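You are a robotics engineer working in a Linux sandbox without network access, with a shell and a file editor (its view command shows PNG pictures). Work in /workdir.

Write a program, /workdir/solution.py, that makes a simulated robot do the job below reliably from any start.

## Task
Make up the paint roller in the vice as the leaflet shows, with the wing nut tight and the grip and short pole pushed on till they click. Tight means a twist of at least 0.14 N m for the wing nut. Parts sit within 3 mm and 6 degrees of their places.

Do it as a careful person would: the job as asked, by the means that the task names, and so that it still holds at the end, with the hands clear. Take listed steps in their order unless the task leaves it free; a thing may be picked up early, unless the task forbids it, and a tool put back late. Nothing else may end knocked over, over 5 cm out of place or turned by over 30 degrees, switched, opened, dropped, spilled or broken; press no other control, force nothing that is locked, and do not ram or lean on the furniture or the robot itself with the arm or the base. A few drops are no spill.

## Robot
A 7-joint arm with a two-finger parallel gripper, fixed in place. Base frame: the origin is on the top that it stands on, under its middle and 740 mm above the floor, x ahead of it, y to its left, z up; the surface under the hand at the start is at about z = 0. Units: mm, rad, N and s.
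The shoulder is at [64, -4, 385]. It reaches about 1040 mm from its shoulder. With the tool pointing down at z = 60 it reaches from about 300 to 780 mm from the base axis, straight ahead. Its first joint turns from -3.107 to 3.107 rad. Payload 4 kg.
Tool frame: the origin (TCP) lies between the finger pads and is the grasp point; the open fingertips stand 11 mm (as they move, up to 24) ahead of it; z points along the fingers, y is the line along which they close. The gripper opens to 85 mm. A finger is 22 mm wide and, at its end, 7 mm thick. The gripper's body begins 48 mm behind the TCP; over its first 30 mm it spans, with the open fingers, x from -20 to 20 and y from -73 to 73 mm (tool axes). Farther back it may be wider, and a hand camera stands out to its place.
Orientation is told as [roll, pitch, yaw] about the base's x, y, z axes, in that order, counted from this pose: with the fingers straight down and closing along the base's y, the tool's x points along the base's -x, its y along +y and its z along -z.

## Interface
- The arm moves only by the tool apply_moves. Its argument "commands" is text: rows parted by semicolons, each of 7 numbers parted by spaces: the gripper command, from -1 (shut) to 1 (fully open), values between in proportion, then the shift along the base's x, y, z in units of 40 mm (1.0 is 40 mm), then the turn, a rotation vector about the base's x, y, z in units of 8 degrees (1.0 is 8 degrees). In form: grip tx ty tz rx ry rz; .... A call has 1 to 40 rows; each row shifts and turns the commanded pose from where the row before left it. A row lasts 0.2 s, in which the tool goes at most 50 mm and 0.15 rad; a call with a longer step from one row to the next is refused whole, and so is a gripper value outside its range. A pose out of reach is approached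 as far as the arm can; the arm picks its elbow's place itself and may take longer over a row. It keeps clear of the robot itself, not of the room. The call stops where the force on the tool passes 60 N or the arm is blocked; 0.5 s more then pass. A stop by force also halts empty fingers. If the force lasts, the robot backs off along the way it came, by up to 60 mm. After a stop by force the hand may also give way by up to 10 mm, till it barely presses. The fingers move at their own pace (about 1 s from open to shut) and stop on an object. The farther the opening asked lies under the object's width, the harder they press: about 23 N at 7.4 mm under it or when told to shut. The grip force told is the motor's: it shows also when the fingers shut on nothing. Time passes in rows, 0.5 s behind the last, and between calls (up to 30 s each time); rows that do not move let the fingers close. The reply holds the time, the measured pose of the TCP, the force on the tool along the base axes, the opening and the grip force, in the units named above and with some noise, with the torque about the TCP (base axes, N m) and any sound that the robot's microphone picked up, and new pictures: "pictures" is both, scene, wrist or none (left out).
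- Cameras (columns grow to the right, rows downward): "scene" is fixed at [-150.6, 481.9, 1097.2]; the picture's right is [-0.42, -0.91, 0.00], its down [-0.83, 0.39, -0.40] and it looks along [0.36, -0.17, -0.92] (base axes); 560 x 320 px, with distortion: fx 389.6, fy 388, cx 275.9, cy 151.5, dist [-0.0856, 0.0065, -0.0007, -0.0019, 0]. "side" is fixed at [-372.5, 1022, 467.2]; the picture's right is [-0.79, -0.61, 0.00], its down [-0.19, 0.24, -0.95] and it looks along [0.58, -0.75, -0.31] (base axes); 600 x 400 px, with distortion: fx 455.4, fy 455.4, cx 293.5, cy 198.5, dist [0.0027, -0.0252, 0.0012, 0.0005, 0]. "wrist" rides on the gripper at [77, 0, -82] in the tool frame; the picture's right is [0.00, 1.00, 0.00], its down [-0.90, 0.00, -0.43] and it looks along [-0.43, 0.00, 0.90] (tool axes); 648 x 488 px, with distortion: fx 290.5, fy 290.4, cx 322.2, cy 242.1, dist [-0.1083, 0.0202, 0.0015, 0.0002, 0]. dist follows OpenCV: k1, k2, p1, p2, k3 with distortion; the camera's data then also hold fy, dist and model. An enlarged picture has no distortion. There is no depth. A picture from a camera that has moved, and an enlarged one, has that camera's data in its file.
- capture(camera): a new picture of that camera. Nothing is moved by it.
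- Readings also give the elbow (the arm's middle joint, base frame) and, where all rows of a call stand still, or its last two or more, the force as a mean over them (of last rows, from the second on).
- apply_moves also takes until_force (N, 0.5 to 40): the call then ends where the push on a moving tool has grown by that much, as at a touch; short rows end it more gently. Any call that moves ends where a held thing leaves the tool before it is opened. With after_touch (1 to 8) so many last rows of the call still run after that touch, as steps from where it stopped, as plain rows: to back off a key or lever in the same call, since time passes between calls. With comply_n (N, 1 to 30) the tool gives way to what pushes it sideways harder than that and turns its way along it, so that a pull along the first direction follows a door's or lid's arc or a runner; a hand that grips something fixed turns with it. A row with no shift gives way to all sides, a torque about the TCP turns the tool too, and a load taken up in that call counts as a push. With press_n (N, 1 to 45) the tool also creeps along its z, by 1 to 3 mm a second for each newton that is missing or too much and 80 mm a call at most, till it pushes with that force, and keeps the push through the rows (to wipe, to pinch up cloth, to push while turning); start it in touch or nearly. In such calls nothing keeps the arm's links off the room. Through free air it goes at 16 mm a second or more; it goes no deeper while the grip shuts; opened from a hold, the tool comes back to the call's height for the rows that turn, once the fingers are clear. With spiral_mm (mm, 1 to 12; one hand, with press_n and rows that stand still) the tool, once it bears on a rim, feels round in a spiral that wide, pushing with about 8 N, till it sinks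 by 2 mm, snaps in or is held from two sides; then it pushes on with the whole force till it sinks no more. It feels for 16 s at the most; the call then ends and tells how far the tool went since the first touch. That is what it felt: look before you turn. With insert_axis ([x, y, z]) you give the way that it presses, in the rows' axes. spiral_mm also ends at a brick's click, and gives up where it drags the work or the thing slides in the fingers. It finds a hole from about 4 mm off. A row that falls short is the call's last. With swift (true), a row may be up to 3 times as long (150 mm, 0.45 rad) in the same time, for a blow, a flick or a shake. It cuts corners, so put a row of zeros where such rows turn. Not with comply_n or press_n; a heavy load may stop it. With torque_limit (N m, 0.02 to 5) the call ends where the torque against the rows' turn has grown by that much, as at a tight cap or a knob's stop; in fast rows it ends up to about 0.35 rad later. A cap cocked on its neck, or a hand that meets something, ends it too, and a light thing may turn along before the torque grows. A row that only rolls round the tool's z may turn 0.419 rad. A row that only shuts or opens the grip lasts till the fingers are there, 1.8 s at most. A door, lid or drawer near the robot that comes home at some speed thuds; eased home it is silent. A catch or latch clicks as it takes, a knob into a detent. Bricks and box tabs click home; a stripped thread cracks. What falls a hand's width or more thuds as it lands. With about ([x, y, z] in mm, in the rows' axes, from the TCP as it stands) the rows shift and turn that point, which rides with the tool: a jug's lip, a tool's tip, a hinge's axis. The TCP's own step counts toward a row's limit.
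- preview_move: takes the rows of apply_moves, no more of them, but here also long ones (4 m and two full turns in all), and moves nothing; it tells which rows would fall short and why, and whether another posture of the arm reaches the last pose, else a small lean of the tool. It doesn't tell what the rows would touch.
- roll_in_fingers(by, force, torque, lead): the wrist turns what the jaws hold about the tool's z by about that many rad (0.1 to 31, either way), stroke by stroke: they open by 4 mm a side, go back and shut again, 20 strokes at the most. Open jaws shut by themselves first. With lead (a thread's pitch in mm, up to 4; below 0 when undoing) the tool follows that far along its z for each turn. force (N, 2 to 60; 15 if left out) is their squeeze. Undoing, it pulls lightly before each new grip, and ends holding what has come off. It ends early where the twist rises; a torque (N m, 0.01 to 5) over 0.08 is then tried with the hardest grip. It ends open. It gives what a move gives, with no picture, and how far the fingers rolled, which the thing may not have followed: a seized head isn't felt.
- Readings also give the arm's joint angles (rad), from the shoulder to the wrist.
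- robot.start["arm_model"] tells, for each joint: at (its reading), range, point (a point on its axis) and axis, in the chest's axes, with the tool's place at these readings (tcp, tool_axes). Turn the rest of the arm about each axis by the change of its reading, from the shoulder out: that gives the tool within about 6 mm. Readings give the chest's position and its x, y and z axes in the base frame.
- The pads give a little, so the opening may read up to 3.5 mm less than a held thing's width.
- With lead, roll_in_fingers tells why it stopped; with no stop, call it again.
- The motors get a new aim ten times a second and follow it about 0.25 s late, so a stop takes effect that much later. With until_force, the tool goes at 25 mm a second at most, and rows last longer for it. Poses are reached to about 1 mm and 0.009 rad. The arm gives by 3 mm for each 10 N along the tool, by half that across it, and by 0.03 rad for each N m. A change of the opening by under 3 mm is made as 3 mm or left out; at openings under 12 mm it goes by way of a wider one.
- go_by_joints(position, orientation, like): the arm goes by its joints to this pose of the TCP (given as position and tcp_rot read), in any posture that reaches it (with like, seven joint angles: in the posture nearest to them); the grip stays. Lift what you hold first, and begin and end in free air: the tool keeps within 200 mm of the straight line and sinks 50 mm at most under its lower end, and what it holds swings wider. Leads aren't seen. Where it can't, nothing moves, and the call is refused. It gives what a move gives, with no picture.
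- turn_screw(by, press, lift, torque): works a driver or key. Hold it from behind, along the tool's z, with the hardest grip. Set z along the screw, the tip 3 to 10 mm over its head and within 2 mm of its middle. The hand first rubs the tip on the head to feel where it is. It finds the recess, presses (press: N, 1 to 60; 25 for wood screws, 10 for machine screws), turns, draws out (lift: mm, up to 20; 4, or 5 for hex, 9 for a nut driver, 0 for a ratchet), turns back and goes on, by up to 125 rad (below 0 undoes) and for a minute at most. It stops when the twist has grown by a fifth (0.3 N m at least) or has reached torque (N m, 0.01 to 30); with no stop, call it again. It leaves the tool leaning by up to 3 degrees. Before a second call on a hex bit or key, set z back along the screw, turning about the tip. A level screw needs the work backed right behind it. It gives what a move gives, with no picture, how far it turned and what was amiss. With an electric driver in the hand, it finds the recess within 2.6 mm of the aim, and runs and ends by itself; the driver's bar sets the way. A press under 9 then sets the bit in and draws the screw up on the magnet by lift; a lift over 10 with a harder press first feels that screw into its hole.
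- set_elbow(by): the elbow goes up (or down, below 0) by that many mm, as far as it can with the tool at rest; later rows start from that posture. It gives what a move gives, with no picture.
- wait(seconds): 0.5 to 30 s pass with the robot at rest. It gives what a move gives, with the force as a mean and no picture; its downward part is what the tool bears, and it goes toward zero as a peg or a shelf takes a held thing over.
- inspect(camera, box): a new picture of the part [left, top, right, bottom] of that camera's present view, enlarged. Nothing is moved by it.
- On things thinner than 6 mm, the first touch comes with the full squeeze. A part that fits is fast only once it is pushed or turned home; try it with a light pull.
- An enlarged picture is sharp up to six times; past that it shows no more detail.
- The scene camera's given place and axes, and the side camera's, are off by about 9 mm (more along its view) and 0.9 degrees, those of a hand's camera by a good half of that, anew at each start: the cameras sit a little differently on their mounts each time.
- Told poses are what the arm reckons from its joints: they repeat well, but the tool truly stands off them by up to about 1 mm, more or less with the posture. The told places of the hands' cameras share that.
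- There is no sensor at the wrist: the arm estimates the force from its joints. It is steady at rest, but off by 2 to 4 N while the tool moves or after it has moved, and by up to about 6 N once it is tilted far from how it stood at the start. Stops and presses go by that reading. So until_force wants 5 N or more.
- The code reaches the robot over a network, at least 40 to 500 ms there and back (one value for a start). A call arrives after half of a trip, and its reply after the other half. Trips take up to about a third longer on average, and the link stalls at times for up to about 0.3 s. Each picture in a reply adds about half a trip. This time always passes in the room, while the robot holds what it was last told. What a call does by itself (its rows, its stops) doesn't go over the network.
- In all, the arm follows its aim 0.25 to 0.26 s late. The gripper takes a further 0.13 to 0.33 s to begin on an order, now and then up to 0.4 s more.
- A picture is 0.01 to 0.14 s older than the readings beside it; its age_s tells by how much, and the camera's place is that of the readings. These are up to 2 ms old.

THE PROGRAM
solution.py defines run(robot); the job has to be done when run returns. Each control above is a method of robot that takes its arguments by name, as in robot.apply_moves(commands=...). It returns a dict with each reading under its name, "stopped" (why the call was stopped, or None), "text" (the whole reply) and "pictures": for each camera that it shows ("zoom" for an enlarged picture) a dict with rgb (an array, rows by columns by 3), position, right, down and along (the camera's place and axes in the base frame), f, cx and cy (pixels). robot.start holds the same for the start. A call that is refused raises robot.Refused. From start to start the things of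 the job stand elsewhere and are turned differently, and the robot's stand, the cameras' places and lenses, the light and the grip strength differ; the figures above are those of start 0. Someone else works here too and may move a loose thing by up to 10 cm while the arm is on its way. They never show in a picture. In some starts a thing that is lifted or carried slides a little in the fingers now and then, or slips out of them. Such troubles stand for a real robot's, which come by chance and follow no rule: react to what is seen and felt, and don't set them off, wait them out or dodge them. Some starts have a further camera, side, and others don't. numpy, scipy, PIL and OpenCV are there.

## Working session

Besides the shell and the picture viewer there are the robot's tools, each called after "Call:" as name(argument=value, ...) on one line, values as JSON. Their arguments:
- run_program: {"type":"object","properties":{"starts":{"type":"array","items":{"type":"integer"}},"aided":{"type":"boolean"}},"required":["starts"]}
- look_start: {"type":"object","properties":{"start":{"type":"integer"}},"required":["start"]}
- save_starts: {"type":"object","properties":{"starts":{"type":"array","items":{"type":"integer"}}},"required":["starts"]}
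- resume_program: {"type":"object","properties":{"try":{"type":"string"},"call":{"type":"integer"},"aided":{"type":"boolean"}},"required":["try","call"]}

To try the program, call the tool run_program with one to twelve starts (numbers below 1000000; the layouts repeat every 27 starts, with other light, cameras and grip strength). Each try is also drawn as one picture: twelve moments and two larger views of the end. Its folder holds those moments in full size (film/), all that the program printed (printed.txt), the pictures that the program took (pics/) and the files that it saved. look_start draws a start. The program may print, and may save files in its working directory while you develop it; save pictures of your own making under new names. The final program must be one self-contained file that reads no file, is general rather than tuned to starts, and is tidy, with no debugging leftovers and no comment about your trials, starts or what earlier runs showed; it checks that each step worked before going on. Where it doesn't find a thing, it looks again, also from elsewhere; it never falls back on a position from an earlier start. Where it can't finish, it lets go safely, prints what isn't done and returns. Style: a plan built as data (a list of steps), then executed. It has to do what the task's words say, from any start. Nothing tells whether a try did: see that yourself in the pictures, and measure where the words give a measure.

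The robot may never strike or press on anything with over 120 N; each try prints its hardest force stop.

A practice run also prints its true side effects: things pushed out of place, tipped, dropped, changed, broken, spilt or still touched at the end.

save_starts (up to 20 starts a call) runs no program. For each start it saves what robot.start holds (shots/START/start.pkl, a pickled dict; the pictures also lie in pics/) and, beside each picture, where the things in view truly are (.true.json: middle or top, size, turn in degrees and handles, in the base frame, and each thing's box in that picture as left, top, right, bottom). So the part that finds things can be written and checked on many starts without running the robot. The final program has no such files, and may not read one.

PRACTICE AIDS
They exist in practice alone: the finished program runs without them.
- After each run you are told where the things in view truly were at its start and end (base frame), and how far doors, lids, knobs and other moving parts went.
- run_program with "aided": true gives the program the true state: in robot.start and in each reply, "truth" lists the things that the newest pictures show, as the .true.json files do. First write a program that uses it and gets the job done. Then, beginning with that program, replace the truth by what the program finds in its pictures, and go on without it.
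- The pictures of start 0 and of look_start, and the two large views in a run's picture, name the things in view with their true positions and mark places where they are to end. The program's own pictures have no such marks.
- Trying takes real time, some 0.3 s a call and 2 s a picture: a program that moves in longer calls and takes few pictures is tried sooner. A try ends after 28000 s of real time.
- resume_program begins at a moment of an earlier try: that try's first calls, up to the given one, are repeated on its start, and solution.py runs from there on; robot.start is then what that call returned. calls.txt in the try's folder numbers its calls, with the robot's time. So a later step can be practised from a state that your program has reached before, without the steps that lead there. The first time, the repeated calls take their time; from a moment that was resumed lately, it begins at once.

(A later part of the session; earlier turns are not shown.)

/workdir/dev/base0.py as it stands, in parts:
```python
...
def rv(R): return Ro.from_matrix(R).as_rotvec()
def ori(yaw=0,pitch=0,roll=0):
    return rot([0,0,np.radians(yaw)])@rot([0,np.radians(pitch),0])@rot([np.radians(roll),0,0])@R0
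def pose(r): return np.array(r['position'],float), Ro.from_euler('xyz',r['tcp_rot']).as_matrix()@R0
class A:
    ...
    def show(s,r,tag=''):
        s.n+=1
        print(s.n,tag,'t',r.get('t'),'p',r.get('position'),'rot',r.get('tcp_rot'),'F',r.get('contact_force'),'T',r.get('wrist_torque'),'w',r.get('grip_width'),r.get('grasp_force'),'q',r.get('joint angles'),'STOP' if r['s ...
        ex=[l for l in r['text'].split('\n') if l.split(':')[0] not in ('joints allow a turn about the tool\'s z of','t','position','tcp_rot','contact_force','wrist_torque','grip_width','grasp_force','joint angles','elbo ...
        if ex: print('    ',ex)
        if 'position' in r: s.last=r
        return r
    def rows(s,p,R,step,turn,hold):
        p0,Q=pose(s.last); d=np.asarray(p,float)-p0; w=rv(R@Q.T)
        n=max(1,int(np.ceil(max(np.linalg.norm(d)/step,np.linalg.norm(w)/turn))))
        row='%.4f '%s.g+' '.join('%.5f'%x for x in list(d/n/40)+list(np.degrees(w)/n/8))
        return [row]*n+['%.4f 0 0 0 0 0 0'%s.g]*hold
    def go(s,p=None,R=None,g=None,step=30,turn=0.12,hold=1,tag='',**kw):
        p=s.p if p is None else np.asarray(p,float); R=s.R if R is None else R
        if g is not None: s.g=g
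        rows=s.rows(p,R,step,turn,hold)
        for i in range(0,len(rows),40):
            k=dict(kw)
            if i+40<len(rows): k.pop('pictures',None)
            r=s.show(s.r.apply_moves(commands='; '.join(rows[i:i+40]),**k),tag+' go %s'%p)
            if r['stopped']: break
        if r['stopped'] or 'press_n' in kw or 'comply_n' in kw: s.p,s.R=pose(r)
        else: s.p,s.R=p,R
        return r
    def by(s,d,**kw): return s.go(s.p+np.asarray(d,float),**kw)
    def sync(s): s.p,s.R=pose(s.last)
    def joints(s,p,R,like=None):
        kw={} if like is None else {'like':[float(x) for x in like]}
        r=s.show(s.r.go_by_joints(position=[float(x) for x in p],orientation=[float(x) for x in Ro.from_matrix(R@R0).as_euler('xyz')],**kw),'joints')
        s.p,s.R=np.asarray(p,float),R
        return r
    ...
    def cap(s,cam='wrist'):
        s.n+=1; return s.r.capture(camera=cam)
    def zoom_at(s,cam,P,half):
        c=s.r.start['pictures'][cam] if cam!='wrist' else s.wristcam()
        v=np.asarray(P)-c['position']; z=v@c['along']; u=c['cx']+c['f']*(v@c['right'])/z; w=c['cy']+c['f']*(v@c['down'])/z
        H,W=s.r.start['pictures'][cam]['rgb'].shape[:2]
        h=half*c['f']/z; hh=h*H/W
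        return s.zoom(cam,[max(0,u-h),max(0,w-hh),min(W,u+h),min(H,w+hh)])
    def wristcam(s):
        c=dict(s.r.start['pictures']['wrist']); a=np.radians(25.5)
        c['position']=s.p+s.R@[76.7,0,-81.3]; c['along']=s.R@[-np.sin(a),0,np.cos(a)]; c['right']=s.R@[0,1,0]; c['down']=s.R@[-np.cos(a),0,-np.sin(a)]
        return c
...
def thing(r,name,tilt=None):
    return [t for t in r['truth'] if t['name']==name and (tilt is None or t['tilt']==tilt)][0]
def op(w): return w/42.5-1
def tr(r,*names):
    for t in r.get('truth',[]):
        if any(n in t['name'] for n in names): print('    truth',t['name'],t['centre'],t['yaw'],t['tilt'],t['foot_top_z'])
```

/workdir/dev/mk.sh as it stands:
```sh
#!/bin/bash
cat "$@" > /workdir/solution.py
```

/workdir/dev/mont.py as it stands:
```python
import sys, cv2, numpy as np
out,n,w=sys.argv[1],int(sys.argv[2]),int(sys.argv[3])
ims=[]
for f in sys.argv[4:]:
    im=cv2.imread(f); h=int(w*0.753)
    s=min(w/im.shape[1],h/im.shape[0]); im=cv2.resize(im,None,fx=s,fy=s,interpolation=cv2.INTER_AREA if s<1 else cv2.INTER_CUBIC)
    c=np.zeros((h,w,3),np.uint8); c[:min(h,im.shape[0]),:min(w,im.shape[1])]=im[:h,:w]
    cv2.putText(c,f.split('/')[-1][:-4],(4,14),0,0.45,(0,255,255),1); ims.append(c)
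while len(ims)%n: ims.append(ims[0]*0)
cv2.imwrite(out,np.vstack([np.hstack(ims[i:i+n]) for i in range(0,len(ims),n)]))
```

Call:
run_program(starts=[0], aided=true)

```text
start 0: the program ran to its end; ended at 52 s after 26 calls; force stops 0; side effects: none; picture: runs/005_start0/film.png
truly, at the start (base frame, mm): spacer bush middle [139.0, 374.0, 5.0], turned 126.0 degrees; roller hub middle [117.0, 487.0, 14.0], turned 20.0 degrees; fleece sleeve middle [263.0, 502.0, 75.0], turned 23.0 degrees; roller hub middle [146.0, 638.0, 14.0], turned 127.0 degrees; wing nut middle [358.0, 379.0, 7.0], turned -168.0 degrees; roller grip middle [151.0, 258.0, 30.0], turned -177.0 degrees; short click pole middle [356.0, 105.0, 30.0], turned -180.0 degrees; leaflet middle [503.0, 301.0, 133.0], turned -89.0 degrees
truly, at the end (base frame, mm): spacer bush middle [260.0, 450.0, 60.0], turned 145.0 degrees; roller hub middle [260.0, 450.0, 79.0], turned -3.0 degrees; fleece sleeve middle [263.0, 502.0, 75.0], turned 23.0 degrees; roller hub middle [146.0, 638.0, 14.0], turned 127.0 degrees; wing nut middle [358.0, 379.0, 7.0], turned -168.0 degrees; roller grip middle [151.0, 258.0, 30.0], turned -177.0 degrees; short click pole middle [356.0, 105.0, 30.0], turned -180.0 degrees; leaflet middle [503.0, 301.0, 133.0], turned -89.0 degrees; candle bulb middle [292.0, 767.0, 32.0], turned 90.0 degrees; candle bulb middle [348.0, 767.0, 32.0], turned 90.0 degrees
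702, 0.127, 0.543, 1.581]  
16  go [117. 487.  32.] t 32.6 p [117.5, 486.8, 32.1] rot [0.003, 0.003, 0.002] F [-0.8, -1.8, 0.5] T [0.29, -0.16, -0.09] w 70.7 0.2 q [1.396, 0.976, -0.08, 1.7, 0.138, 0.468, 1.578]  
17  go [117. 487.  32.] t 34.4 p [116.8, 487.0, 31.5] rot [-0.002, -0.002, 0.0] F [-0.7, -1.8, -0.8] T [0.27, -0.16, -0.13] w 36.4 22.7 q [1.405, 0.979, -0.075, 1.695, 0.14, 0.475, 1.571]  
18  go [117. 487. 330.] t 37.4 p [116.6, 486.3, 329.8] rot [-0.002, -0.002, 0.0] F [-3.5, 0.3, -1.1] T [0.08, -0.44, -0.25] w 36.0 23.0 q [1.37, 0.497, -0.129, 1.457, 0.068, 1.194, 1.632]  
    truth roller hub [116.0, 487.0, 313.0] 15.0 0 [298.0, 327.0]
    truth roller hub [146.0, 638.0, 14.0] 127.0 180 [0.0, 28.0]
19  go [260.  450.5 330. ] t 39.7 p [260.5, 450.9, 329.7] rot [0.002, 0.005, 0.002] F [-1.3, -1.3, -1.5] T [0.35, -0.22, -0.16] w 36.0 23.3 q [1.084, 0.503, -0.099, 1.443, 0.045, 1.197, 1.955]  
20  go [260.  450.5 288. ] t 42.6 p [259.5, 450.7, 288.1] rot [0.0, 0.002, 0.007] F [-2.4, 0.3, 1.1] T [0.05, -0.47, -0.14] w 36.0 22.9 q [1.084, 0.545, -0.106, 1.52, 0.061, 1.082, 1.944]  
    truth roller hub [259.0, 451.0, 271.0] 15.0 0 [257.0, 285.0]
    truth roller hub [146.0, 638.0, 14.0] 127.0 180 [0.0, 28.0]
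23  go [260.  450.5 235. ] t 47.3 p [259.8, 450.0, 261.1] rot [-0.002, 0.0, 0.007] F [-0.5, -0.9, -1.9] T [0.05, -0.36, -0.13] w 36.0 22.9 q [1.08, 0.576, -0.112, 1.562, 0.073, 1.009, 1.936] STOP stopped in row 12: the force on the tool changed by as much as was asked; the commanded pose now lies on the row's line, as far along as the tool got
     ["stopped in row 12: the force on the tool changed by as much as was asked; the commanded pose now lies on the row's line, as far along as the tool got"]
    truth roller hub [259.0, 450.0, 244.0] 15.0 0 [230.0, 258.0]
    truth roller hub [146.0, 638.0, 14.0] 127.0 180 [0.0, 28.0]
24  go [259.8 450.  261.1] t 49.2 p [258.9, 450.6, 261.4] rot [-0.002, 0.0, 0.007] F [-1.8, -1.0, -1.1] T [0.17, -0.32, -0.13] w 70.3 0.0 q [1.082, 0.576, -0.112, 1.562, 0.072, 1.009, 1.934]  
     ['mean force: [-1.4, -1.06, -1.22]', 'heard: thud']
25  go [260.  450.5 330. ] t 50.9 p [260.3, 450.9, 330.8] rot [0.0, 0.0, 0.007] F [-3.9, -1.1, -2.0] T [0.21, -0.65, -0.15] w 70.3 0.1 q [1.066, 0.504, -0.133, 1.442, 0.07, 1.201, 1.939]  
    truth spacer bush [260.0, 450.0, 60.0] 145.0 0 [55.0, 65.0]
    truth roller hub [260.0, 450.0, 79.0] -3.0 0 [65.0, 93.0]
    truth roller hub [146.0, 638.0, 14.0] 127.0 180 [0.0, 28.0]
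```

```bash
cd /workdir; cat > dev/pr.sh <<'EOF'
#!/bin/bash
# compact print
sed -E 's/ q \[[^]]*\]//; s/ go \[[^]]*\]//' "$1/printed.txt" | grep -v "^     \[\"stopped" | cut -c1-${2:-200}
EOF
chmod +x dev/pr.sh; dev/pr.sh runs/005_start0 | head -28; python3 dev/mont.py pics/m.png 3 486 runs/005_start0/pics/*zoom.png
```

```text
1  t 2.9 p [138.5, 373.2, 299.4] rot [-0.002, -0.002, 0.002] F [-0.1, -3.2, -1.3] T [0.46, -0.07, -0.06] w 45.1 0.0  
2  t 5.6 p [138.8, 374.0, 59.9] rot [0.0, 0.0, 0.002] F [-0.6, -0.6, 1.2] T [0.18, -0.11, -0.16] w 45.1 0.1  
3  t 7.5 p [140.2, 373.7, 25.9] rot [-0.002, 0.0, 0.002] F [-2.3, -0.2, 0.0] T [0.05, -0.4, -0.11] w 45.1 0.1  
4  t 9.3 p [139.3, 374.5, 26.2] rot [0.0, 0.0, 0.002] F [-1.8, -0.6, -0.4] T [0.16, -0.34, -0.11] w 19.6 22.8  
5  t 12.4 p [138.8, 373.4, 320.6] rot [0.0, -0.002, 0.0] F [-2.6, -0.7, -1.8] T [0.13, -0.3, -0.06] w 19.6 22.5  
    truth spacer bush [139.0, 373.0, 300.0] 125.0 0 [295.0, 305.0]
6  t 14.7 p [260.7, 450.5, 300.2] rot [0.004, 0.0, -0.002] F [-2.5, 0.0, -1.2] T [0.05, -0.48, -0.13] w 19.6 22.9  
7  t 16.8 p [259.3, 450.7, 279.8] rot [0.002, 0.0, 0.008] F [-0.2, -2.4, -0.5] T [0.41, -0.16, -0.15] w 19.6 23.0  
    truth spacer bush [259.0, 451.0, 259.0] 126.0 0 [254.0, 264.0]
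10  t 21.4 p [260.0, 450.2, 249.9] rot [-0.005, 0.004, 0.002] F [-1.9, -1.0, -1.0] T [0.21, -0.38, -0.08] w 19.6 23.3  
    truth spacer bush [260.0, 451.0, 229.0] 125.0 0 [224.0, 234.0]
11  t 23.1 p [260.4, 451.4, 250.4] rot [0.004, 0.0, 0.001] F [-2.6, -1.4, -1.4] T [0.27, -0.48, -0.14] w 44.8 0.0  
     ['heard: thud']
12  t 24.8 p [260.4, 450.3, 329.9] rot [-0.002, 0.002, 0.003] F [0.1, 0.3, -1.5] T [0.15, 0.09, -0.19] w 44.8 0.1  
    truth spacer bush [260.0, 450.0, 60.0] 145.0 0 [55.0, 65.0]
14  t 27.8 p [115.7, 486.4, 329.7] rot [-0.004, -0.002, 0.002] F [-0.2, -1.9, -1.0] T [0.37, -0.06, -0.09] w 70.7 0.0  
15  t 30.7 p [117.2, 487.8, 69.4] rot [0.002, -0.005, 0.001] F [0.1, -2.3, 0.2] T [0.36, 0.06, -0.14] w 70.7 0.0  
16  t 32.6 p [117.5, 486.8, 32.1] rot [0.003, 0.003, 0.002] F [-0.8, -1.8, 0.5] T [0.29, -0.16, -0.09] w 70.7 0.2  
17  t 34.4 p [116.8, 487.0, 31.5] rot [-0.002, -0.002, 0.0] F [-0.7, -1.8, -0.8] T [0.27, -0.16, -0.13] w 36.4 22.7  
18  t 37.4 p [116.6, 486.3, 329.8] rot [-0.002, -0.002, 0.0] F [-3.5, 0.3, -1.1] T [0.08, -0.44, -0.25] w 36.0 23.0  
    truth roller hub [116.0, 487.0, 313.0] 15.0 0 [298.0, 327.0]
    truth roller hub [146.0, 638.0, 14.0] 127.0 180 [0.0, 28.0]
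19  t 39.7 p [260.5, 450.9, 329.7] rot [0.002, 0.005, 0.002] F [-1.3, -1.3, -1.5] T [0.35, -0.22, -0.16] w 36.0 23.3  
20  t 42.6 p [259.5, 450.7, 288.1] rot [0.0, 0.002, 0.007] F [-2.4, 0.3, 1.1] T [0.05, -0.47, -0.14] w 36.0 22.9  
    truth roller hub [259.0, 451.0, 271.0] 15.0 0 [257.0, 285.0]
    truth roller hub [146.0, 638.0, 14.0] 127.0 180 [0.0, 28.0]
23  t 47.3 p [259.8, 450.0, 261.1] rot [-0.002, 0.0, 0.007] F [-0.5, -0.9, -1.9] T [0.05, -0.36, -0.13] w 36.0 22.9 STOP stopped in row 12: the force on the tool changed by as much as was asked; the c
    truth roller hub [259.0, 450.0, 244.0] 15.0 0 [230.0, 258.0]
```

View /workdir/pics/m.png

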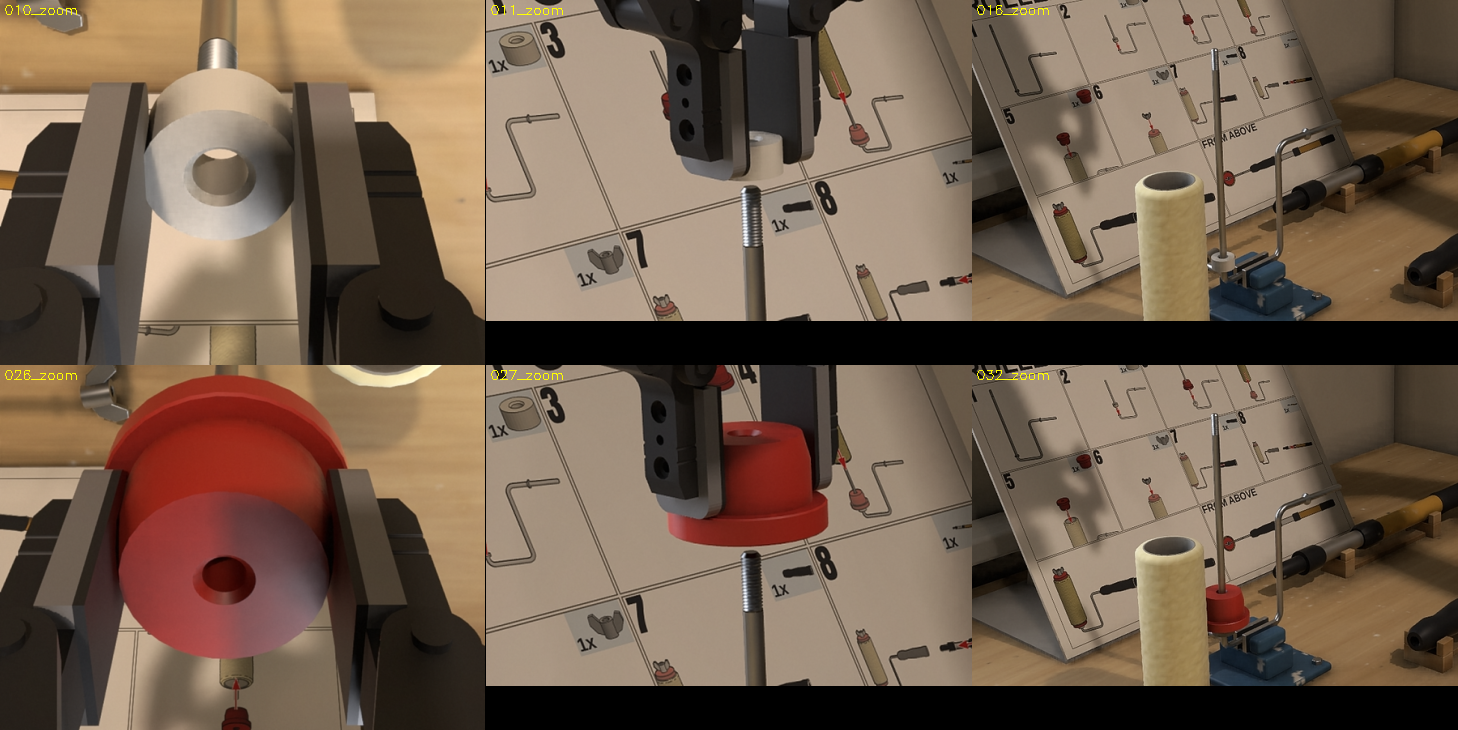

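```bash
cd /workdir/dev; cat >> base0.py <<'EOF'
def tool(z,x):
    z=np.asarray(z,float); z=z/np.linalg.norm(z); x=np.asarray(x,float); x=x-z*(x@z); x/=np.linalg.norm(x)
    return np.array([x,np.cross(z,x),z]).T
Z=np.array([0,0,1.])
EOF
cat > e4.py <<'EOF'
def run(robot):
    a=A(robot); AX=np.array([260,450.5,0.]); a.R=ori(0); a.g=1
    a.go([263,502,330],ori(80),g=op(72)); a.go([263,502,180]); a.go([263,502,140],step=10)
    a.go(g=-1,hold=0); r=a.go([263,502,420],pictures='wrist'); tr(r,'sleeve')
    a.go(AX+[0,0,420],ori(0)); r=a.go(AX+[0,0,250],step=20,pictures='both'); tr(r,'sleeve')
    for z in (225,218,214,212,210,208,206):
        r=a.go(AX+[0,0,z],step=3,hold=3,pictures='wrist'); tr(r,'sleeve')
    a.zoom_at('side',AX+[0,0,150],200)
    r=a.go(g=1,hold=0); r=a.go(AX+[0,0,330],pictures='both'); tr(r,'sleeve')
    a.go([146,638,330],g=op(70)); a.go([146,638,70]); a.go([146,638,34],step=10)
    a.go(g=-1,hold=0); r=a.go([146,638,330],pictures='wrist'); tr(r,'hub')
    a.go(AX+[0,0,330]); r=a.go(AX+[0,0,290],step=5,pictures='wrist'); tr(r,'hub')
    for z in (270,255,245,240,237,235,233,231):
        r=a.go(AX+[0,0,z],step=3,hold=3,pictures='wrist'); tr(r,'hub')
    r=a.go(g=op(70),hold=0); r=a.go(AX+[0,0,330],pictures='both'); tr(r,'hub','spacer','sleeve'); a.zoom_at('side',AX+[0,0,150],200);a.zoom_at('side',AX+[0,0,235],60)
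EOF
./mk.sh base0.py e4.py
```

```text
(no output)
```

Call:
resume_program(try="runs/005_start0", call=25, aided=true)

```text
start 0: the program crashed; ended at 87 s after 14 calls; force stops 0; side effects: rl sleeve is still touched; picture: runs/006_start0/film.png
truly, at the start (base frame, mm): spacer bush middle [139.0, 374.0, 5.0], turned 126.0 degrees; roller hub middle [117.0, 487.0, 14.0], turned 20.0 degrees; fleece sleeve middle [263.0, 502.0, 75.0], turned 23.0 degrees; roller hub middle [146.0, 638.0, 14.0], turned 127.0 degrees; wing nut middle [358.0, 379.0, 7.0], turned -168.0 degrees; roller grip middle [151.0, 258.0, 30.0], turned -177.0 degrees; short click pole middle [356.0, 105.0, 30.0], turned -180.0 degrees; leaflet middle [503.0, 301.0, 133.0], turned -89.0 degrees
truly, at the end (base frame, mm): spacer bush middle [260.0, 451.0, 60.0], turned 144.0 degrees; roller hub middle [260.0, 451.0, 79.0], turned -2.0 degrees; fleece sleeve middle [260.0, 452.0, 148.0], turned -57.0 degrees; roller hub middle [146.0, 638.0, 14.0], turned 127.0 degrees; wing nut middle [358.0, 379.0, 7.0], turned -168.0 degrees; roller grip middle [151.0, 258.0, 30.0], turned -177.0 degrees; short click pole middle [356.0, 105.0, 30.0], turned -180.0 degrees; leaflet middle [503.0, 301.0, 133.0], turned -89.0 degrees; candle bulb middle [292.0, 767.0, 32.0], turned 90.0 degrees; candle bulb middle [348.0, 767.0, 32.0], turned 90.0 degrees; candle bulb middle [292.0, 823.0, 32.0], turned 90.0 degrees; candle tube middle [155.0, 810.0, 21.0], turned 90.0 degrees; candle bulb middle [348.0, 823.0, 32.0], turned 90.0 degrees
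7, 1.602, 0.339, 0.941, 1.714]  
     ['mean force: [-1.61, -1.57, -0.47]']
    truth fleece sleeve [260.0, 451.0, 160.0] -57.0 0 [85.0, 235.0]
9  go [260.  450.5 218. ] t 76.8 p [260.3, 450.4, 217.6] rot [-0.003, -0.002, -0.005] F [-2.7, -3.8, -1.1] T [0.53, -0.38, -0.2] w 53.9 22.5 q [0.876, 0.684, -0.445, 1.604, 0.347, 0.935, 1.695]  
     ['mean force: [-2.62, -3.67, -1.08]']
    truth fleece sleeve [260.0, 450.0, 153.0] -57.0 1 [78.0, 228.0]
10  go [260.  450.5 214. ] t 78.9 p [260.3, 450.4, 214.4] rot [-0.002, -0.002, 0.004] F [-1.2, -2.1, -1.2] T [0.34, -0.19, -0.14] w 53.9 22.4 q [0.876, 0.688, -0.445, 1.609, 0.353, 0.927, 1.698]  
     ['mean force: [-1.23, -2.12, -1.35]']
    truth fleece sleeve [260.0, 450.0, 150.0] -57.0 1 [74.0, 225.0]
11  go [260.  450.5 212. ] t 80.7 p [259.4, 451.0, 212.6] rot [0.0, -0.002, -0.007] F [-0.4, -0.7, 2.2] T [0.08, -0.08, -0.09] w 53.9 22.0 q [0.88, 0.691, -0.442, 1.611, 0.353, 0.92, 1.688]  
     ['mean force: [-0.32, -1.09, 1.21]']
    truth fleece sleeve [260.0, 451.0, 148.0] -57.0 0 [73.0, 223.0]
12  go [260.  450.5 210. ] t 82.6 p [260.5, 450.6, 212.5] rot [0.002, 0.007, 0.003] F [-1.4, -0.6, 5.9] T [-0.13, -0.17, -0.1] w 53.9 22.5 q [0.867, 0.693, -0.45, 1.609, 0.349, 0.922, 1.705]  
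     ['mean force: [-1.47, -0.78, 6.16]']
    truth fleece sleeve [260.0, 451.0, 148.0] -57.0 1 [73.0, 223.0]
13  go [260.  450.5 208. ] t 84.6 p [260.0, 451.2, 212.4] rot [0.0, 0.0, 0.004] F [-1.5, -2.1, 11.6] T [-0.03, 0.09, -0.13] w 53.9 22.9 q [0.876, 0.693, -0.447, 1.609, 0.354, 0.922, 1.698]  
     ['mean force: [-1.45, -2.05, 11.72]']
    truth fleece sleeve [260.0, 451.0, 148.0] -57.0 0 [72.0, 223.0]
14  go [260.  450.5 206. ] t 86.9 p [260.3, 451.7, 212.1] rot [0.002, -0.003, -0.003] F [-2.1, -3.7, 22.0] T [-0.12, 0.08, -0.13] w 53.9 23.2 q [0.878, 0.693, -0.443, 1.609, 0.354, 0.918, 1.688]  
     ['mean force: [-2.14, -3.74, 22.1]']
    truth fleece sleeve [260.0, 451.0, 148.0] -57.0 1 [72.0, 223.0]
Traceback (most recent call last):
  File "solution.py", line 80, in run
    a.zoom_at('side',AX+[0,0,150],200)
    ~~~~~~~~~^^^^^^^^^^^^^^^^^^^^^^^^^
  File "solution.py", line 50, in zoom_at
    c=s.r.start['pictures'][cam] if cam!='wrist' else s.wristcam()
      ~~~~~~~~~~~~~~~~~~~~~^^^^^
KeyError: 'side'
```

```bash
cd /workdir/dev; python3 - <<'EOF'
s=open('base0.py').read()
s=s.replace("""        c=s.r.start['pictures'][cam] if cam!='wrist' else s.wristcam()
""","""        if not hasattr(s,'cams'): s.cams={}
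        if cam not in s.cams: s.cams[cam]=s.r.start.get('pictures',{}).get(cam) or s.cap(cam)['pictures'][cam]
        c=s.cams[cam] if cam!='wrist' else s.wristcam()
""").replace("s.r.start['pictures'][cam]['rgb']","s.cams[cam]['rgb']").replace("dict(s.r.start['pictures']['wrist'])","dict(s.cams['wrist'])")
open('base0.py','w').write(s)
EOF
tail -5 ../runs/006_start0/calls.txt
cat > e4.py <<'EOF'
def run(robot):
    a=A(robot); AX=np.array([260,450.5,0.]); a.R=ori(0); a.g=1
    r=a.go(g=1,hold=0); r=a.go(AX+[0,0,330],pictures='both'); tr(r,'sleeve')
    a.go([146,638,330],g=op(70)); a.go([146,638,70]); a.go([146,638,34],step=10)
    a.go(g=-1,hold=0); r=a.go([146,638,330],pictures='wrist'); tr(r,'hub')
    a.go(AX+[0,0,330]); r=a.go(AX+[0,0,290],step=5,pictures='wrist'); tr(r,'hub')
    for z in (270,255,245,240,237,235,233):
        r=a.go(AX+[0,0,z],step=3,hold=3,pictures='wrist'); tr(r,'hub')
    r=a.go(g=op(70),hold=0); r=a.go(AX+[0,0,330],pictures='both'); tr(r,'hub','spacer','sleeve'); a.zoom_at('side',AX+[0,0,150],200);a.zoom_at('side',AX+[0,0,235],60)
EOF
./mk.sh base0.py e4.py
```

```text
35 78.9 s apply_moves
36 80.7 s apply_moves
37 82.6 s apply_moves
38 84.6 s apply_moves
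39 86.9 s apply_moves
```

Call:
resume_program(try="runs/006_start0", call=36, aided=true)

```text
start 0: the program ran to its end; ended at 126 s after 21 calls; force stops 1, the hardest at 61 N; side effects: none; picture: runs/007_start0/film.png
truly, at the start (base frame, mm): spacer bush middle [139.0, 374.0, 5.0], turned 126.0 degrees; roller hub middle [117.0, 487.0, 14.0], turned 20.0 degrees; fleece sleeve middle [263.0, 502.0, 75.0], turned 23.0 degrees; roller hub middle [146.0, 638.0, 14.0], turned 127.0 degrees; wing nut middle [358.0, 379.0, 7.0], turned -168.0 degrees; roller grip middle [151.0, 258.0, 30.0], turned -177.0 degrees; short click pole middle [356.0, 105.0, 30.0], turned -180.0 degrees; leaflet middle [503.0, 301.0, 133.0], turned -89.0 degrees
truly, at the end (base frame, mm): roller hub middle [260.0, 451.0, 79.0], turned -3.0 degrees; fleece sleeve middle [260.0, 451.0, 148.0], turned -53.0 degrees; roller hub middle [260.0, 451.0, 217.0], turned 135.0 degrees; wing nut middle [358.0, 379.0, 7.0], turned -168.0 degrees; roller grip middle [151.0, 258.0, 30.0], turned -177.0 degrees; short click pole middle [356.0, 105.0, 30.0], turned -180.0 degrees; leaflet middle [503.0, 301.0, 133.0], turned -89.0 degrees; candle bulb middle [292.0, 767.0, 32.0], turned 90.0 degrees; candle bulb middle [348.0, 767.0, 32.0], turned 90.0 degrees
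0. ] t 112.7 p [260.0, 450.4, 244.4] rot [0.0, 0.002, 0.002] F [-3.2, -3.6, 7.8] T [-0.12, -0.19, -0.13] w 44.4 21.0 q [0.859, 0.649, -0.471, 1.573, 0.328, 1.002, 1.717]  
     ['mean force: [-3.22, -3.71, 7.84]']
    truth roller hub [260.0, 451.0, 79.0] -3.0 0 [65.0, 93.0]
    truth roller hub [260.0, 451.0, 223.0] 134.0 180 [209.0, 238.0]
14  go [260.  450.5 237. ] t 115.0 p [260.0, 450.3, 244.1] rot [0.002, -0.002, 0.002] F [-4.1, -6.5, 22.1] T [-0.22, -0.11, -0.14] w 44.4 21.0 q [0.86, 0.648, -0.469, 1.576, 0.333, 0.997, 1.712]  
     ['mean force: [-4.26, -6.89, 21.93]']
    truth roller hub [260.0, 451.0, 79.0] -3.0 0 [65.0, 93.0]
    truth roller hub [260.0, 451.0, 223.0] 134.0 180 [209.0, 237.0]
15  go [260.  450.5 235. ] t 117.4 p [260.0, 450.4, 244.0] rot [0.002, -0.004, 0.002] F [-6.5, -13.5, 39.1] T [-0.33, -0.04, -0.14] w 44.4 20.5 q [0.862, 0.648, -0.469, 1.578, 0.335, 0.995, 1.71]  
     ['mean force: [-6.59, -13.48, 39.02]']
    truth roller hub [260.0, 451.0, 79.0] -3.0 0 [65.0, 93.0]
    truth roller hub [260.0, 451.0, 223.0] 134.0 180 [209.0, 237.0]
16  go [260.  450.5 233. ] t 119.5 p [260.3, 450.3, 244.7] rot [0.0, 0.0, -0.005] F [-0.3, -1.8, 2.7] T [-0.08, 0.05, -0.17] w 44.4 21.2 q [0.857, 0.649, -0.475, 1.573, 0.333, 1.002, 1.707] STOP stopped in row 6: the force on the tool passed its limit at 61 N (the readings are from after the stop); the commanded pose is now the measured one
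     ['mean force: [-7.97, -17.81, 58.51]', 'stops so far: 1, the hardest at 61 N', 'stopped in row 6: the force on the tool passed its limit at 61 N (the readings are from after the stop); the commanded pose is now the measured one']
    truth roller hub [260.0, 451.0, 79.0] -3.0 0 [65.0, 93.0]
    truth roller hub [260.0, 451.0, 223.0] 134.0 180 [209.0, 238.0]
17  go [260.3 450.3 244.7] t 121.6 p [260.3, 450.3, 244.6] rot [0.0, 0.0, -0.005] F [0.1, 0.6, -1.5] T [-0.01, 0.03, -0.18] w 70.3 0.0 q [0.857, 0.649, -0.475, 1.573, 0.333, 1.002, 1.707]  
     ['mean force: [0.06, 0.52, -1.32]', 'stops so far: 1, the hardest at 61 N']
18  go [260.  450.5 330. ] t 123.3 p [259.8, 451.6, 328.7] rot [0.0, 0.0, -0.005] F [-1.6, -1.7, -0.2] T [0.17, -0.24, -0.15] w 70.3 0.2 q [0.836, 0.559, -0.52, 1.435, 0.283, 1.223, 1.749]  
     ['stops so far: 1, the hardest at 61 N']
    truth roller hub [260.0, 451.0, 79.0] -3.0 0 [65.0, 93.0]
    truth fleece sleeve [260.0, 451.0, 148.0] -53.0 0 [73.0, 223.0]
    truth roller hub [260.0, 451.0, 217.0] 135.0 180 [203.0, 231.0]
```

```bash
cd /workdir/dev; python3 - <<'EOF'
s=open('base0.py').read()
s=s.replace("p0,Q=pose(s.last); d=np.asarray(p,float)-p0; w=rv(R@Q.T)","d=np.asarray(p,float)-s.p; w=rv(R@s.R.T)")
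s=s.replace("""            if r['stopped']: break
        if r['stopped'] or""","""            if r['stopped']: break
        if r['stopped'] or 'out of reach' in r['text'] or""")
open('base0.py','w').write(s)
EOF
tail -5 ../runs/007_start0/calls.txt
cat > e5.py <<'EOF'
def run(robot):
    a=A(robot); AX=np.array([260,450.5,0.]); a.g=1
    th=np.radians(50); d=np.array([np.cos(np.radians(102)),np.sin(np.radians(102)),0])
    R=tool(-Z*np.cos(th)-d*np.sin(th),Z); c=np.array([358,379,7.])+2.2*d; off=np.array([-6.5,0,19.5])
    p=c-R@off
    a.go([380,420,330],g=op(46))
    q=a.last['joint angles']
    a.joints(p+[15,0,300],R)
    a.go(p+[15,0,100]); a.go(p+[0,0,40]); r=a.go(p,step=5,pictures='wrist',until_force=8); tr(r,'nut'); a.zoom_at('wrist',c,35)
    a.go(g=-1,hold=0); a.zoom_at('wrist',c,35); r=a.go(p+[0,0,40],pictures='wrist'); tr(r,'nut'); a.zoom_at('wrist',c+[0,0,40],35)
    a.go(p+[15,0,100]); a.go(p+[15,0,300])
    h=np.array([0.5,0.866,0]); R2=tool(-Z*np.sin(th)+h*np.cos(th),-Z)
    c2=np.array([146,600,13.2]); p2=c2-R2@off
    a.joints(p2+[0,0,300],R2)
    r=a.go(p2+[0,0,20],pictures='wrist'); tr(r,'nut');a.zoom_at('wrist',c2+[0,0,20],35);a.zoom_at('side',c2+[0,0,20],45)
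    r=a.go(p2-[0,0,3],step=2,until_force=5,pictures='wrist'); tr(r,'nut');a.zoom_at('side',c2,45)
    a.go(g=op(50),hold=0); r=a.by([0,0,60],pictures='wrist'); tr(r,'nut'); a.zoom_at('side',c2,45)
EOF
./mk.sh base0.py e5.py
```

```text
53 121.6 s apply_moves
54 123.3 s apply_moves
55 124.0 s capture
56 124.6 s inspect
57 125.2 s inspect
```

Call:
resume_program(try="runs/007_start0", call=54, aided=true)

```text
start 0: the program ran to its end; ended at 184 s after 22 calls; force stops 0; side effects: none; picture: runs/008_start0/film.png
truly, at the start (base frame, mm): spacer bush middle [139.0, 374.0, 5.0], turned 126.0 degrees; roller hub middle [117.0, 487.0, 14.0], turned 20.0 degrees; fleece sleeve middle [263.0, 502.0, 75.0], turned 23.0 degrees; roller hub middle [146.0, 638.0, 14.0], turned 127.0 degrees; wing nut middle [358.0, 379.0, 7.0], turned -168.0 degrees; roller grip middle [151.0, 258.0, 30.0], turned -177.0 degrees; short click pole middle [356.0, 105.0, 30.0], turned -180.0 degrees; leaflet middle [503.0, 301.0, 133.0], turned -89.0 degrees
truly, at the end (base frame, mm): roller hub middle [260.0, 450.0, 79.0], turned -4.0 degrees; fleece sleeve middle [257.0, 452.0, 168.0], turned -63.0 degrees; roller hub middle [260.0, 450.0, 237.0], turned 117.0 degrees; wing nut middle [146.0, 602.0, 11.0], turned 149.0 degrees; roller grip middle [151.0, 258.0, 30.0], turned -177.0 degrees; short click pole middle [356.0, 105.0, 30.0], turned -180.0 degrees; candle tube middle [155.0, 810.0, 21.0], turned 90.0 degrees; candle bulb middle [292.0, 767.0, 32.0], turned 90.0 degrees; candle bulb middle [348.0, 767.0, 32.0], turned 90.0 degrees; candle bulb middle [292.0, 823.0, 32.0], turned 90.0 degrees; candle tube middle [155.0, 870.0, 21.0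], turned 90.0 degrees; candle bulb middle [348.0, 823.0, 32.0], turned 90.0 degrees; glass dish middle [240.0, 895.0, 7.0], turned 90.0 degrees; candle tube middle [155.0, 930.0, 21.0], turned 90.0 degrees; glass dish middle [330.0, 895.0, 7.0], turned 90.0 degrees; candle tube middle [155.0, 990.0, 21.0], turned 90.0 degrees
anded pose now lies on the row's line, as far along as the tool got"]
    truth wing nut [358.0, 379.0, 7.0] -168.0 90 [0.0, 14.0]
7  go [359.1 390.2  26.2] t 149.4 p [358.3, 390.4, 26.3] rot [0.032, 0.859, 1.795] F [0.0, -2.7, 0.6] T [0.13, -0.12, -0.22] w 36.0 22.6 q [1.384, 1.548, 0.689, 0.735, -0.197, 1.658, -2.377]  
     ['mean force: [0.35, -2.99, 0.55]']
9  go [355.31 391.68  64.51] t 151.5 p [355.0, 391.2, 65.0] rot [0.032, 0.859, 1.795] F [-2.1, -2.7, 0.3] T [0.28, -0.25, 0.07] w 36.0 22.7 q [1.403, 1.475, 0.698, 0.796, -0.178, 1.674, -2.351]  
    truth wing nut [357.0, 380.0, 46.0] -170.0 90 [39.0, 53.0]
11  go [370.31 391.68 124.51] t 153.9 p [370.0, 390.8, 124.9] rot [0.032, 0.859, 1.795] F [-0.5, -2.3, -1.2] T [0.03, -0.17, -0.06] w 36.0 22.9 q [1.391, 1.382, 0.719, 0.815, -0.134, 1.726, -2.295]  
12  go [370.31 391.68 324.51] t 156.4 p [369.9, 391.8, 325.4] rot [0.032, 0.859, 1.793] F [-0.3, -3.5, 0.2] T [0.27, -0.12, -0.08] w 36.0 23.3 q [1.382, 1.126, 0.771, 0.714, -0.002, 2.021, -2.138]  
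13 joints t 170.8 p [137.3, 585.0, 323.9] rot [0.002, -0.695, 1.044] F [1.2, -1.2, -0.3] T [0.08, 0.28, 0.11] w 36.0 23.4 q [1.361, 0.463, -0.361, 1.84, 1.192, 0.567, 1.59]  
14  go [137.24 584.83  43.96] t 173.9 p [137.1, 584.7, 43.2] rot [0.0, -0.7, 1.049] F [1.5, -0.3, -0.6] T [0.01, 0.35, -0.04] w 35.7 23.1 q [1.417, 1.094, -0.291, 1.929, 2.327, 0.75, 0.435]  
    truth wing nut [147.0, 602.0, 29.0] 149.0 6 [16.0, 42.0]
18  go [137.24 584.83  20.96] t 179.2 p [137.5, 584.7, 25.5] rot [0.0, -0.7, 1.049] F [-1.0, -1.7, -0.4] T [0.16, -0.04, -0.09] w 35.7 23.0 q [1.424, 1.136, -0.279, 1.913, 2.361, 0.764, 0.4] STOP stopped in row 12: the force on the tool changed by as much as was asked; the commanded pose now lies on the row's line, as far along as the tool got
     ["stopped in row 12: the force on the tool changed by as much as was asked; the commanded pose now lies on the row's line, as far along as the tool got"]
    truth wing nut [147.0, 602.0, 12.0] 149.0 6 [-1.0, 25.0]
20  go [137.5 584.7  25.5] t 181.4 p [137.6, 584.7, 25.4] rot [0.0, -0.7, 1.049] F [-0.8, -1.5, -1.1] T [0.16, -0.04, -0.09] w 50.8 0.0 q [1.424, 1.136, -0.279, 1.911, 2.361, 0.764, 0.4]  
     ['mean force: [-0.85, -1.49, -1.05]']
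21  go [137.5 584.7  85.5] t 182.8 p [137.4, 585.1, 85.9] rot [0.0, -0.7, 1.049] F [-1.2, -0.8, -1.2] T [0.15, -0.03, -0.23] w 50.4 0.0 q [1.431, 0.981, -0.272, 1.957, 2.246, 0.681, 0.496]  
    truth wing nut [146.0, 602.0, 11.0] 149.0 0 [0.0, 22.0]
```

```bash
cd /workdir; dev/pr.sh runs/008_start0 | head -8; python3 dev/mont.py pics/m.png 4 400 runs/008_start0/pics/*zoom.png runs/008_start0/film/0[34]*
```

```text
1  t 126.8 p [379.6, 420.7, 329.6] rot [0.0, 0.009, -0.005] F [-2.8, -0.8, -1.1] T [0.05, -0.39, -0.19] w 45.8 0.0  
2 joints t 139.8 p [370.6, 391.7, 323.9] rot [0.007, 0.875, 1.789] F [0.3, -2.6, 0.3] T [0.3, -0.05, -0.19] w 45.8 0.0  
3  t 142.2 p [370.9, 391.2, 124.0] rot [0.0, 0.872, 1.782] F [-0.2, -3.1, 2.3] T [0.46, -0.09, 0.01] w 45.8 0.1  
4  t 143.9 p [360.7, 390.0, 67.2] rot [0.028, 0.853, 1.792] F [9.2, -4.9, 8.4] T [0.7, 0.9, -0.36] w 45.8 0.0  
5  t 146.7 p [359.1, 390.2, 26.2] rot [0.033, 0.857, 1.794] F [1.0, -4.1, 0.8] T [0.24, -0.2, -0.1] w 45.5 0.1 STOP stopped in row 9: the force on the tool changed by as much as was asked; the command
    truth wing nut [358.0, 379.0, 7.0] -168.0 90 [0.0, 14.0]
7  t 149.4 p [358.3, 390.4, 26.3] rot [0.032, 0.859, 1.795] F [0.0, -2.7, 0.6] T [0.13, -0.12, -0.22] w 36.0 22.6  
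     ['mean force: [0.35, -2.99, 0.55]']
```

View /workdir/pics/m.png

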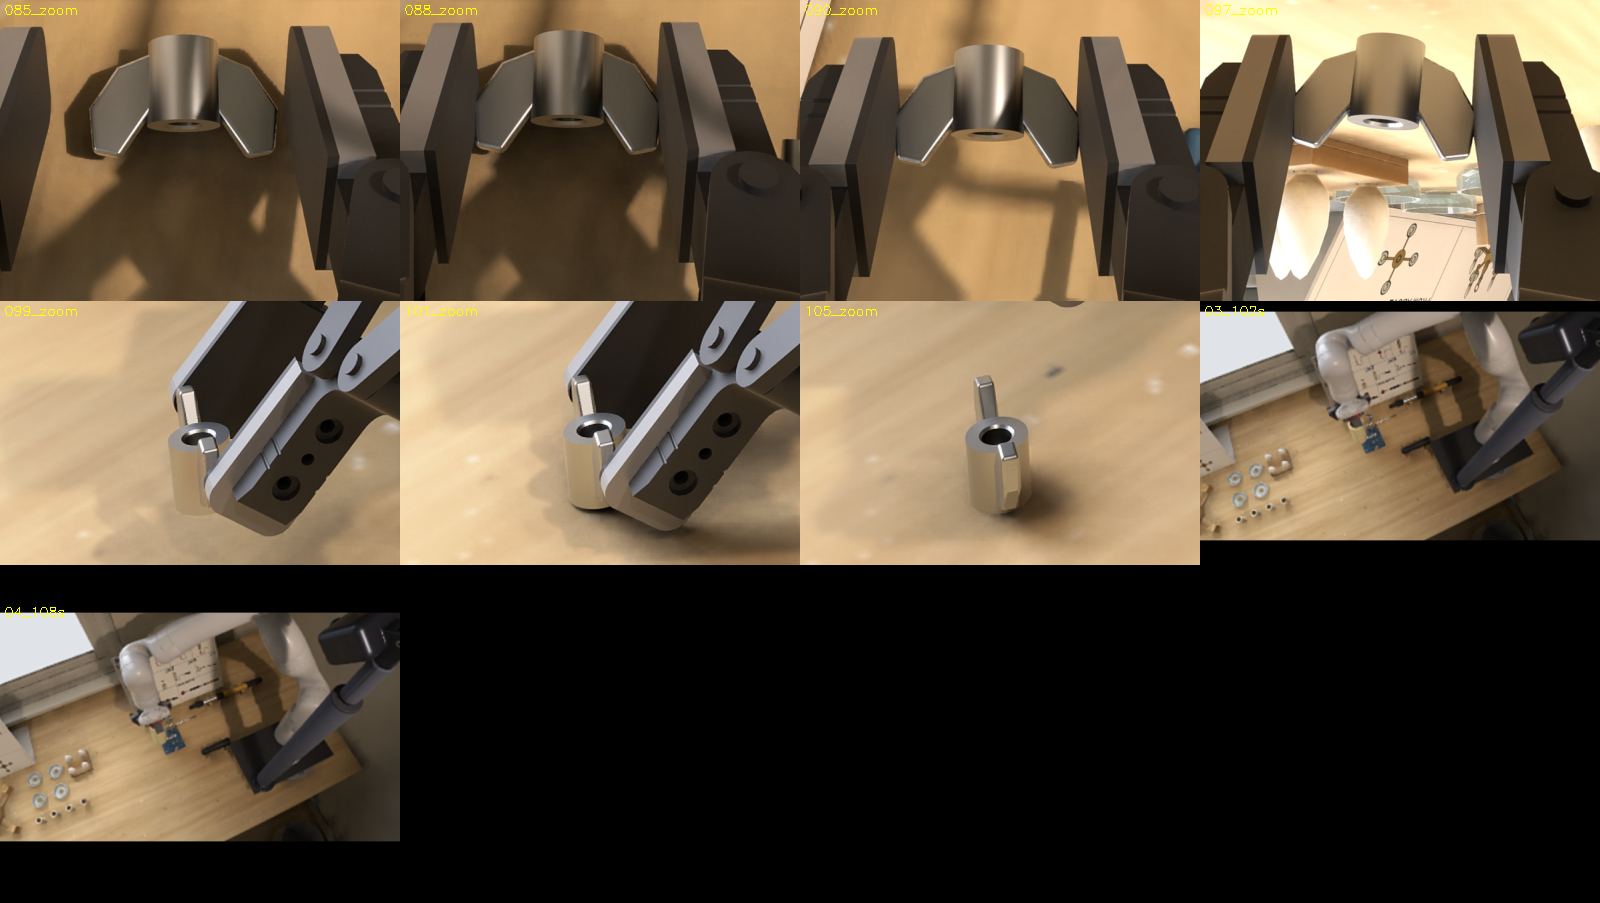

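```bash
cd /workdir/dev; cat > e5.py <<'EOF'
def dirv(deg): return np.array([np.cos(np.radians(deg)),np.sin(np.radians(deg)),0])
def run(robot):
    a=A(robot); AX=np.array([260,450.5,0.]); a.g=1
    d=dirv(102); c=np.array([358,379,7.])+2.2*d
    a.go([358,379,330],g=op(46)); R=tool(-Z,-d); a.joints([358,379,330],R)
    a.go(c+[0,0,60]); a.go(c+[0,0,18.5],step=8); a.go(g=-1,hold=0); r=a.go(c+[0,0,320],pictures='wrist'); tr(r,'nut')
    d=dirv(240); c=np.array([146,600,7.]); R=tool(-Z,d)
    a.joints(c+[0,0,320],tool(-Z,dirv(60))); R=a.R
    a.go(c+[0,0,60]); a.go(c+[0,0,18.7],step=8); a.go(g=op(46),hold=0); r=a.go(c+[0,0,60],pictures='wrist'); tr(r,'nut')
    t=thing(r,'wing nut'); d=dirv(t['yaw']-90); c=np.array(t['centre'])+2.2*d
    th=np.radians(50); R=tool(-Z*np.cos(th)-d*np.sin(th),Z); off=np.array([-6.5,0,19.5]); p=c-R@off
    a.go(p+[0,0,40],R); r=a.go(p,step=5,pictures='wrist'); tr(r,'nut'); 
    a.go(g=-1,hold=0);  r=a.go(p+[0,0,80],pictures='wrist'); tr(r,'nut')
    h=d; R2=tool(-Z*np.sin(th)+h*np.cos(th),-Z)
    c2=np.array([146,560,13.2]); p2=c2-R2@off
    a.go(p2+[0,0,80],R2)
    r=a.go(p2+[0,0,10],pictures='wrist'); tr(r,'nut')
    r=a.go(p2-[0,0,3],step=2,until_force=5,pictures='wrist'); tr(r,'nut')
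    a.go(g=op(50),hold=0); r=a.by([0,0,60],pictures='wrist'); tr(r,'nut')
    t=thing(r,'wing nut'); c=np.array(t['centre']); b=dirv(t['yaw']); b=b*np.sign(-b[0])
    R=tool(-Z,b); a.joints(c+[0,0,150],R); a.go(c+[0,0,50],g=op(34)); a.go(c+[0,0,17],step=8); a.go(g=-1,hold=0)
    r=a.go(c+[0,0,310],pictures='wrist'); tr(r,'nut'); a.zoom_at('wrist',c+[0,0,293],30)
    a.go(AX+[0,0,310],ori(0)); r=a.go(AX+[0,0,282],step=5,pictures='wrist'); tr(r,'nut'); a.zoom_at('wrist',AX+[0,0,260],30); a.zoom_at('side',AX+[0,0,255],45)
    r=a.go(AX+[0,0,262],step=2,until_force=5,pictures='wrist'); tr(r,'nut'); a.zoom_at('side',AX+[0,0,255],45)
EOF
./mk.sh base0.py e5.py
```

```text
(no output)
```

Call:
resume_program(try="runs/007_start0", call=54, aided=true)

```text
start 0: the program ran to its end; ended at 225 s after 33 calls; force stops 0; side effects: rl nut is still touched; picture: runs/009_start0/film.png
truly, at the start (base frame, mm): spacer bush middle [139.0, 374.0, 5.0], turned 126.0 degrees; roller hub middle [117.0, 487.0, 14.0], turned 20.0 degrees; fleece sleeve middle [263.0, 502.0, 75.0], turned 23.0 degrees; roller hub middle [146.0, 638.0, 14.0], turned 127.0 degrees; wing nut middle [358.0, 379.0, 7.0], turned -168.0 degrees; roller grip middle [151.0, 258.0, 30.0], turned -177.0 degrees; short click pole middle [356.0, 105.0, 30.0], turned -180.0 degrees; leaflet middle [503.0, 301.0, 133.0], turned -89.0 degrees
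truly, at the end (base frame, mm): roller hub middle [260.0, 451.0, 79.0], turned -3.0 degrees; fleece sleeve middle [260.0, 451.0, 148.0], turned -53.0 degrees; roller hub middle [260.0, 450.0, 217.0], turned 131.0 degrees; wing nut middle [260.0, 450.0, 249.0], turned 11.0 degrees; roller grip middle [151.0, 258.0, 30.0], turned -177.0 degrees; short click pole middle [356.0, 105.0, 30.0], turned -180.0 degrees; leaflet middle [503.0, 301.0, 133.0], turned -89.0 degrees; candle bulb middle [292.0, 767.0, 32.0], turned 90.0 degrees; candle bulb middle [348.0, 767.0, 32.0], turned 90.0 degrees; candle bulb middle [292.0, 823.0, 32.0], turned 90.0 degrees; candle tube middle [155.0, 810.0, 21.0], turned 90.0 degrees; candle bulb middle [348.0, 823.0, 32.0], turned 90.0 degrees
4, -1.6, -0.7] T [0.16, 0.0, -0.25] w 50.0 0.0 q [1.292, 1.705, -1.173, 0.045, -2.192, -1.929, 2.705]  
     ['mean force: [0.44, -1.69, -0.71]']
20  go [156.2 572.1  89.8] t 187.4 p [156.6, 572.2, 89.8] rot [-0.002, -0.557, -2.22] F [-1.5, -2.1, -1.3] T [0.28, -0.31, -0.27] w 50.0 0.0 q [1.218, 1.597, -1.203, 0.227, -2.208, -1.948, 2.592]  
    truth wing nut [146.0, 561.0, 11.0] -56.0 0 [0.0, 22.0]
21 joints t 203.9 p [146.6, 561.4, 161.2] rot [-0.004, 0.002, -0.977] F [-1.4, 0.7, -0.1] T [-0.08, -0.28, -0.21] w 50.0 0.0 q [1.176, 0.913, -0.457, 1.353, -2.71, -0.976, -2.698]  
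22  go [146. 561.  61.] t 205.8 p [146.2, 561.1, 60.8] rot [-0.003, 0.002, -0.975] F [-0.3, -0.4, -1.7] T [0.04, -0.03, -0.05] w 33.9 0.1 q [1.204, 1.068, -0.4, 1.384, -2.646, -0.789, -2.744]  
23  go [146. 561.  28.] t 207.9 p [146.0, 560.6, 27.2] rot [-0.003, 0.002, -0.975] F [-0.5, -0.8, 1.8] T [0.13, -0.07, -0.1] w 33.9 0.1 q [1.215, 1.127, -0.379, 1.377, -2.627, -0.735, -2.758]  
24  go [146. 561.  28.] t 209.5 p [146.0, 560.7, 27.6] rot [-0.003, 0.004, -0.975] F [-0.5, -0.8, 2.0] T [0.13, -0.07, -0.1] w 14.0 22.7 q [1.215, 1.126, -0.379, 1.377, -2.627, -0.735, -2.758]  
     ['mean force: [-0.51, -0.8, 1.91]']
25  go [146. 561. 321.] t 212.8 p [145.9, 561.0, 321.4] rot [-0.003, 0.002, -0.977] F [-1.0, -1.4, -3.2] T [0.23, -0.15, -0.15] w 14.0 23.0 q [1.157, 0.742, -0.541, 1.141, -2.78, -1.349, -2.634]  
    truth wing nut [146.0, 561.0, 305.0] -56.0 0 [294.0, 316.0]
27  go [260.  450.5 310. ] t 216.4 p [260.6, 449.6, 310.5] rot [0.004, 0.002, -0.005] F [-0.5, -0.1, -1.4] T [0.1, -0.06, -0.22] w 14.0 22.8 q [0.674, 0.653, -0.82, 1.471, -2.653, -1.229, -1.56]  
28  go [260.  450.5 282. ] t 218.7 p [260.5, 450.2, 282.0] rot [0.002, 0.003, 0.002] F [-0.7, -2.3, 0.3] T [0.32, -0.12, -0.17] w 14.0 23.0 q [0.681, 0.686, -0.803, 1.515, -2.625, -1.162, -1.576]  
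    truth wing nut [261.0, 451.0, 266.0] 8.0 0 [255.0, 277.0]
32  go [260.  450.5 262. ] t 223.7 p [259.5, 449.8, 265.6] rot [0.002, 0.003, 0.002] F [-0.9, -0.3, 0.7] T [-0.05, -0.1, -0.13] w 13.6 22.5 q [0.686, 0.703, -0.791, 1.543, -2.609, -1.121, -1.59] STOP stopped in row 11: the force on the tool changed by as much as was asked; the commanded pose now lies on the row's line, as far along as the tool got
     ["stopped in row 11: the force on the tool changed by as much as was asked; the commanded pose now lies on the row's line, as far along as the tool got"]
    truth wing nut [260.0, 450.0, 249.0] 11.0 0 [238.0, 260.0]
```

```bash
cd /workdir/dev; tail -3 ../runs/009_start0/calls.txt; cat > e6.py <<'EOF'
def run(robot):
    a=A(robot); AX=np.array([260,450.5,0.]); a.g=-1
    for i in range(4):
        r=a.show(robot.roll_in_fingers(by=6.3 if i==0 else 25,force=25,torque=0.2,lead=1.0),'roll'); print(r.keys())
        a.sync(); r=a.cap('wrist'); tr(r,'nut','hub'); a.zoom_at('wrist',AX+[0,0,245],35); a.zoom_at('side',AX+[0,0,245],45)
EOF
./mk.sh base0.py e6.py
```

```text
85 220.4 s inspect
86 223.7 s apply_moves
87 224.2 s inspect
```

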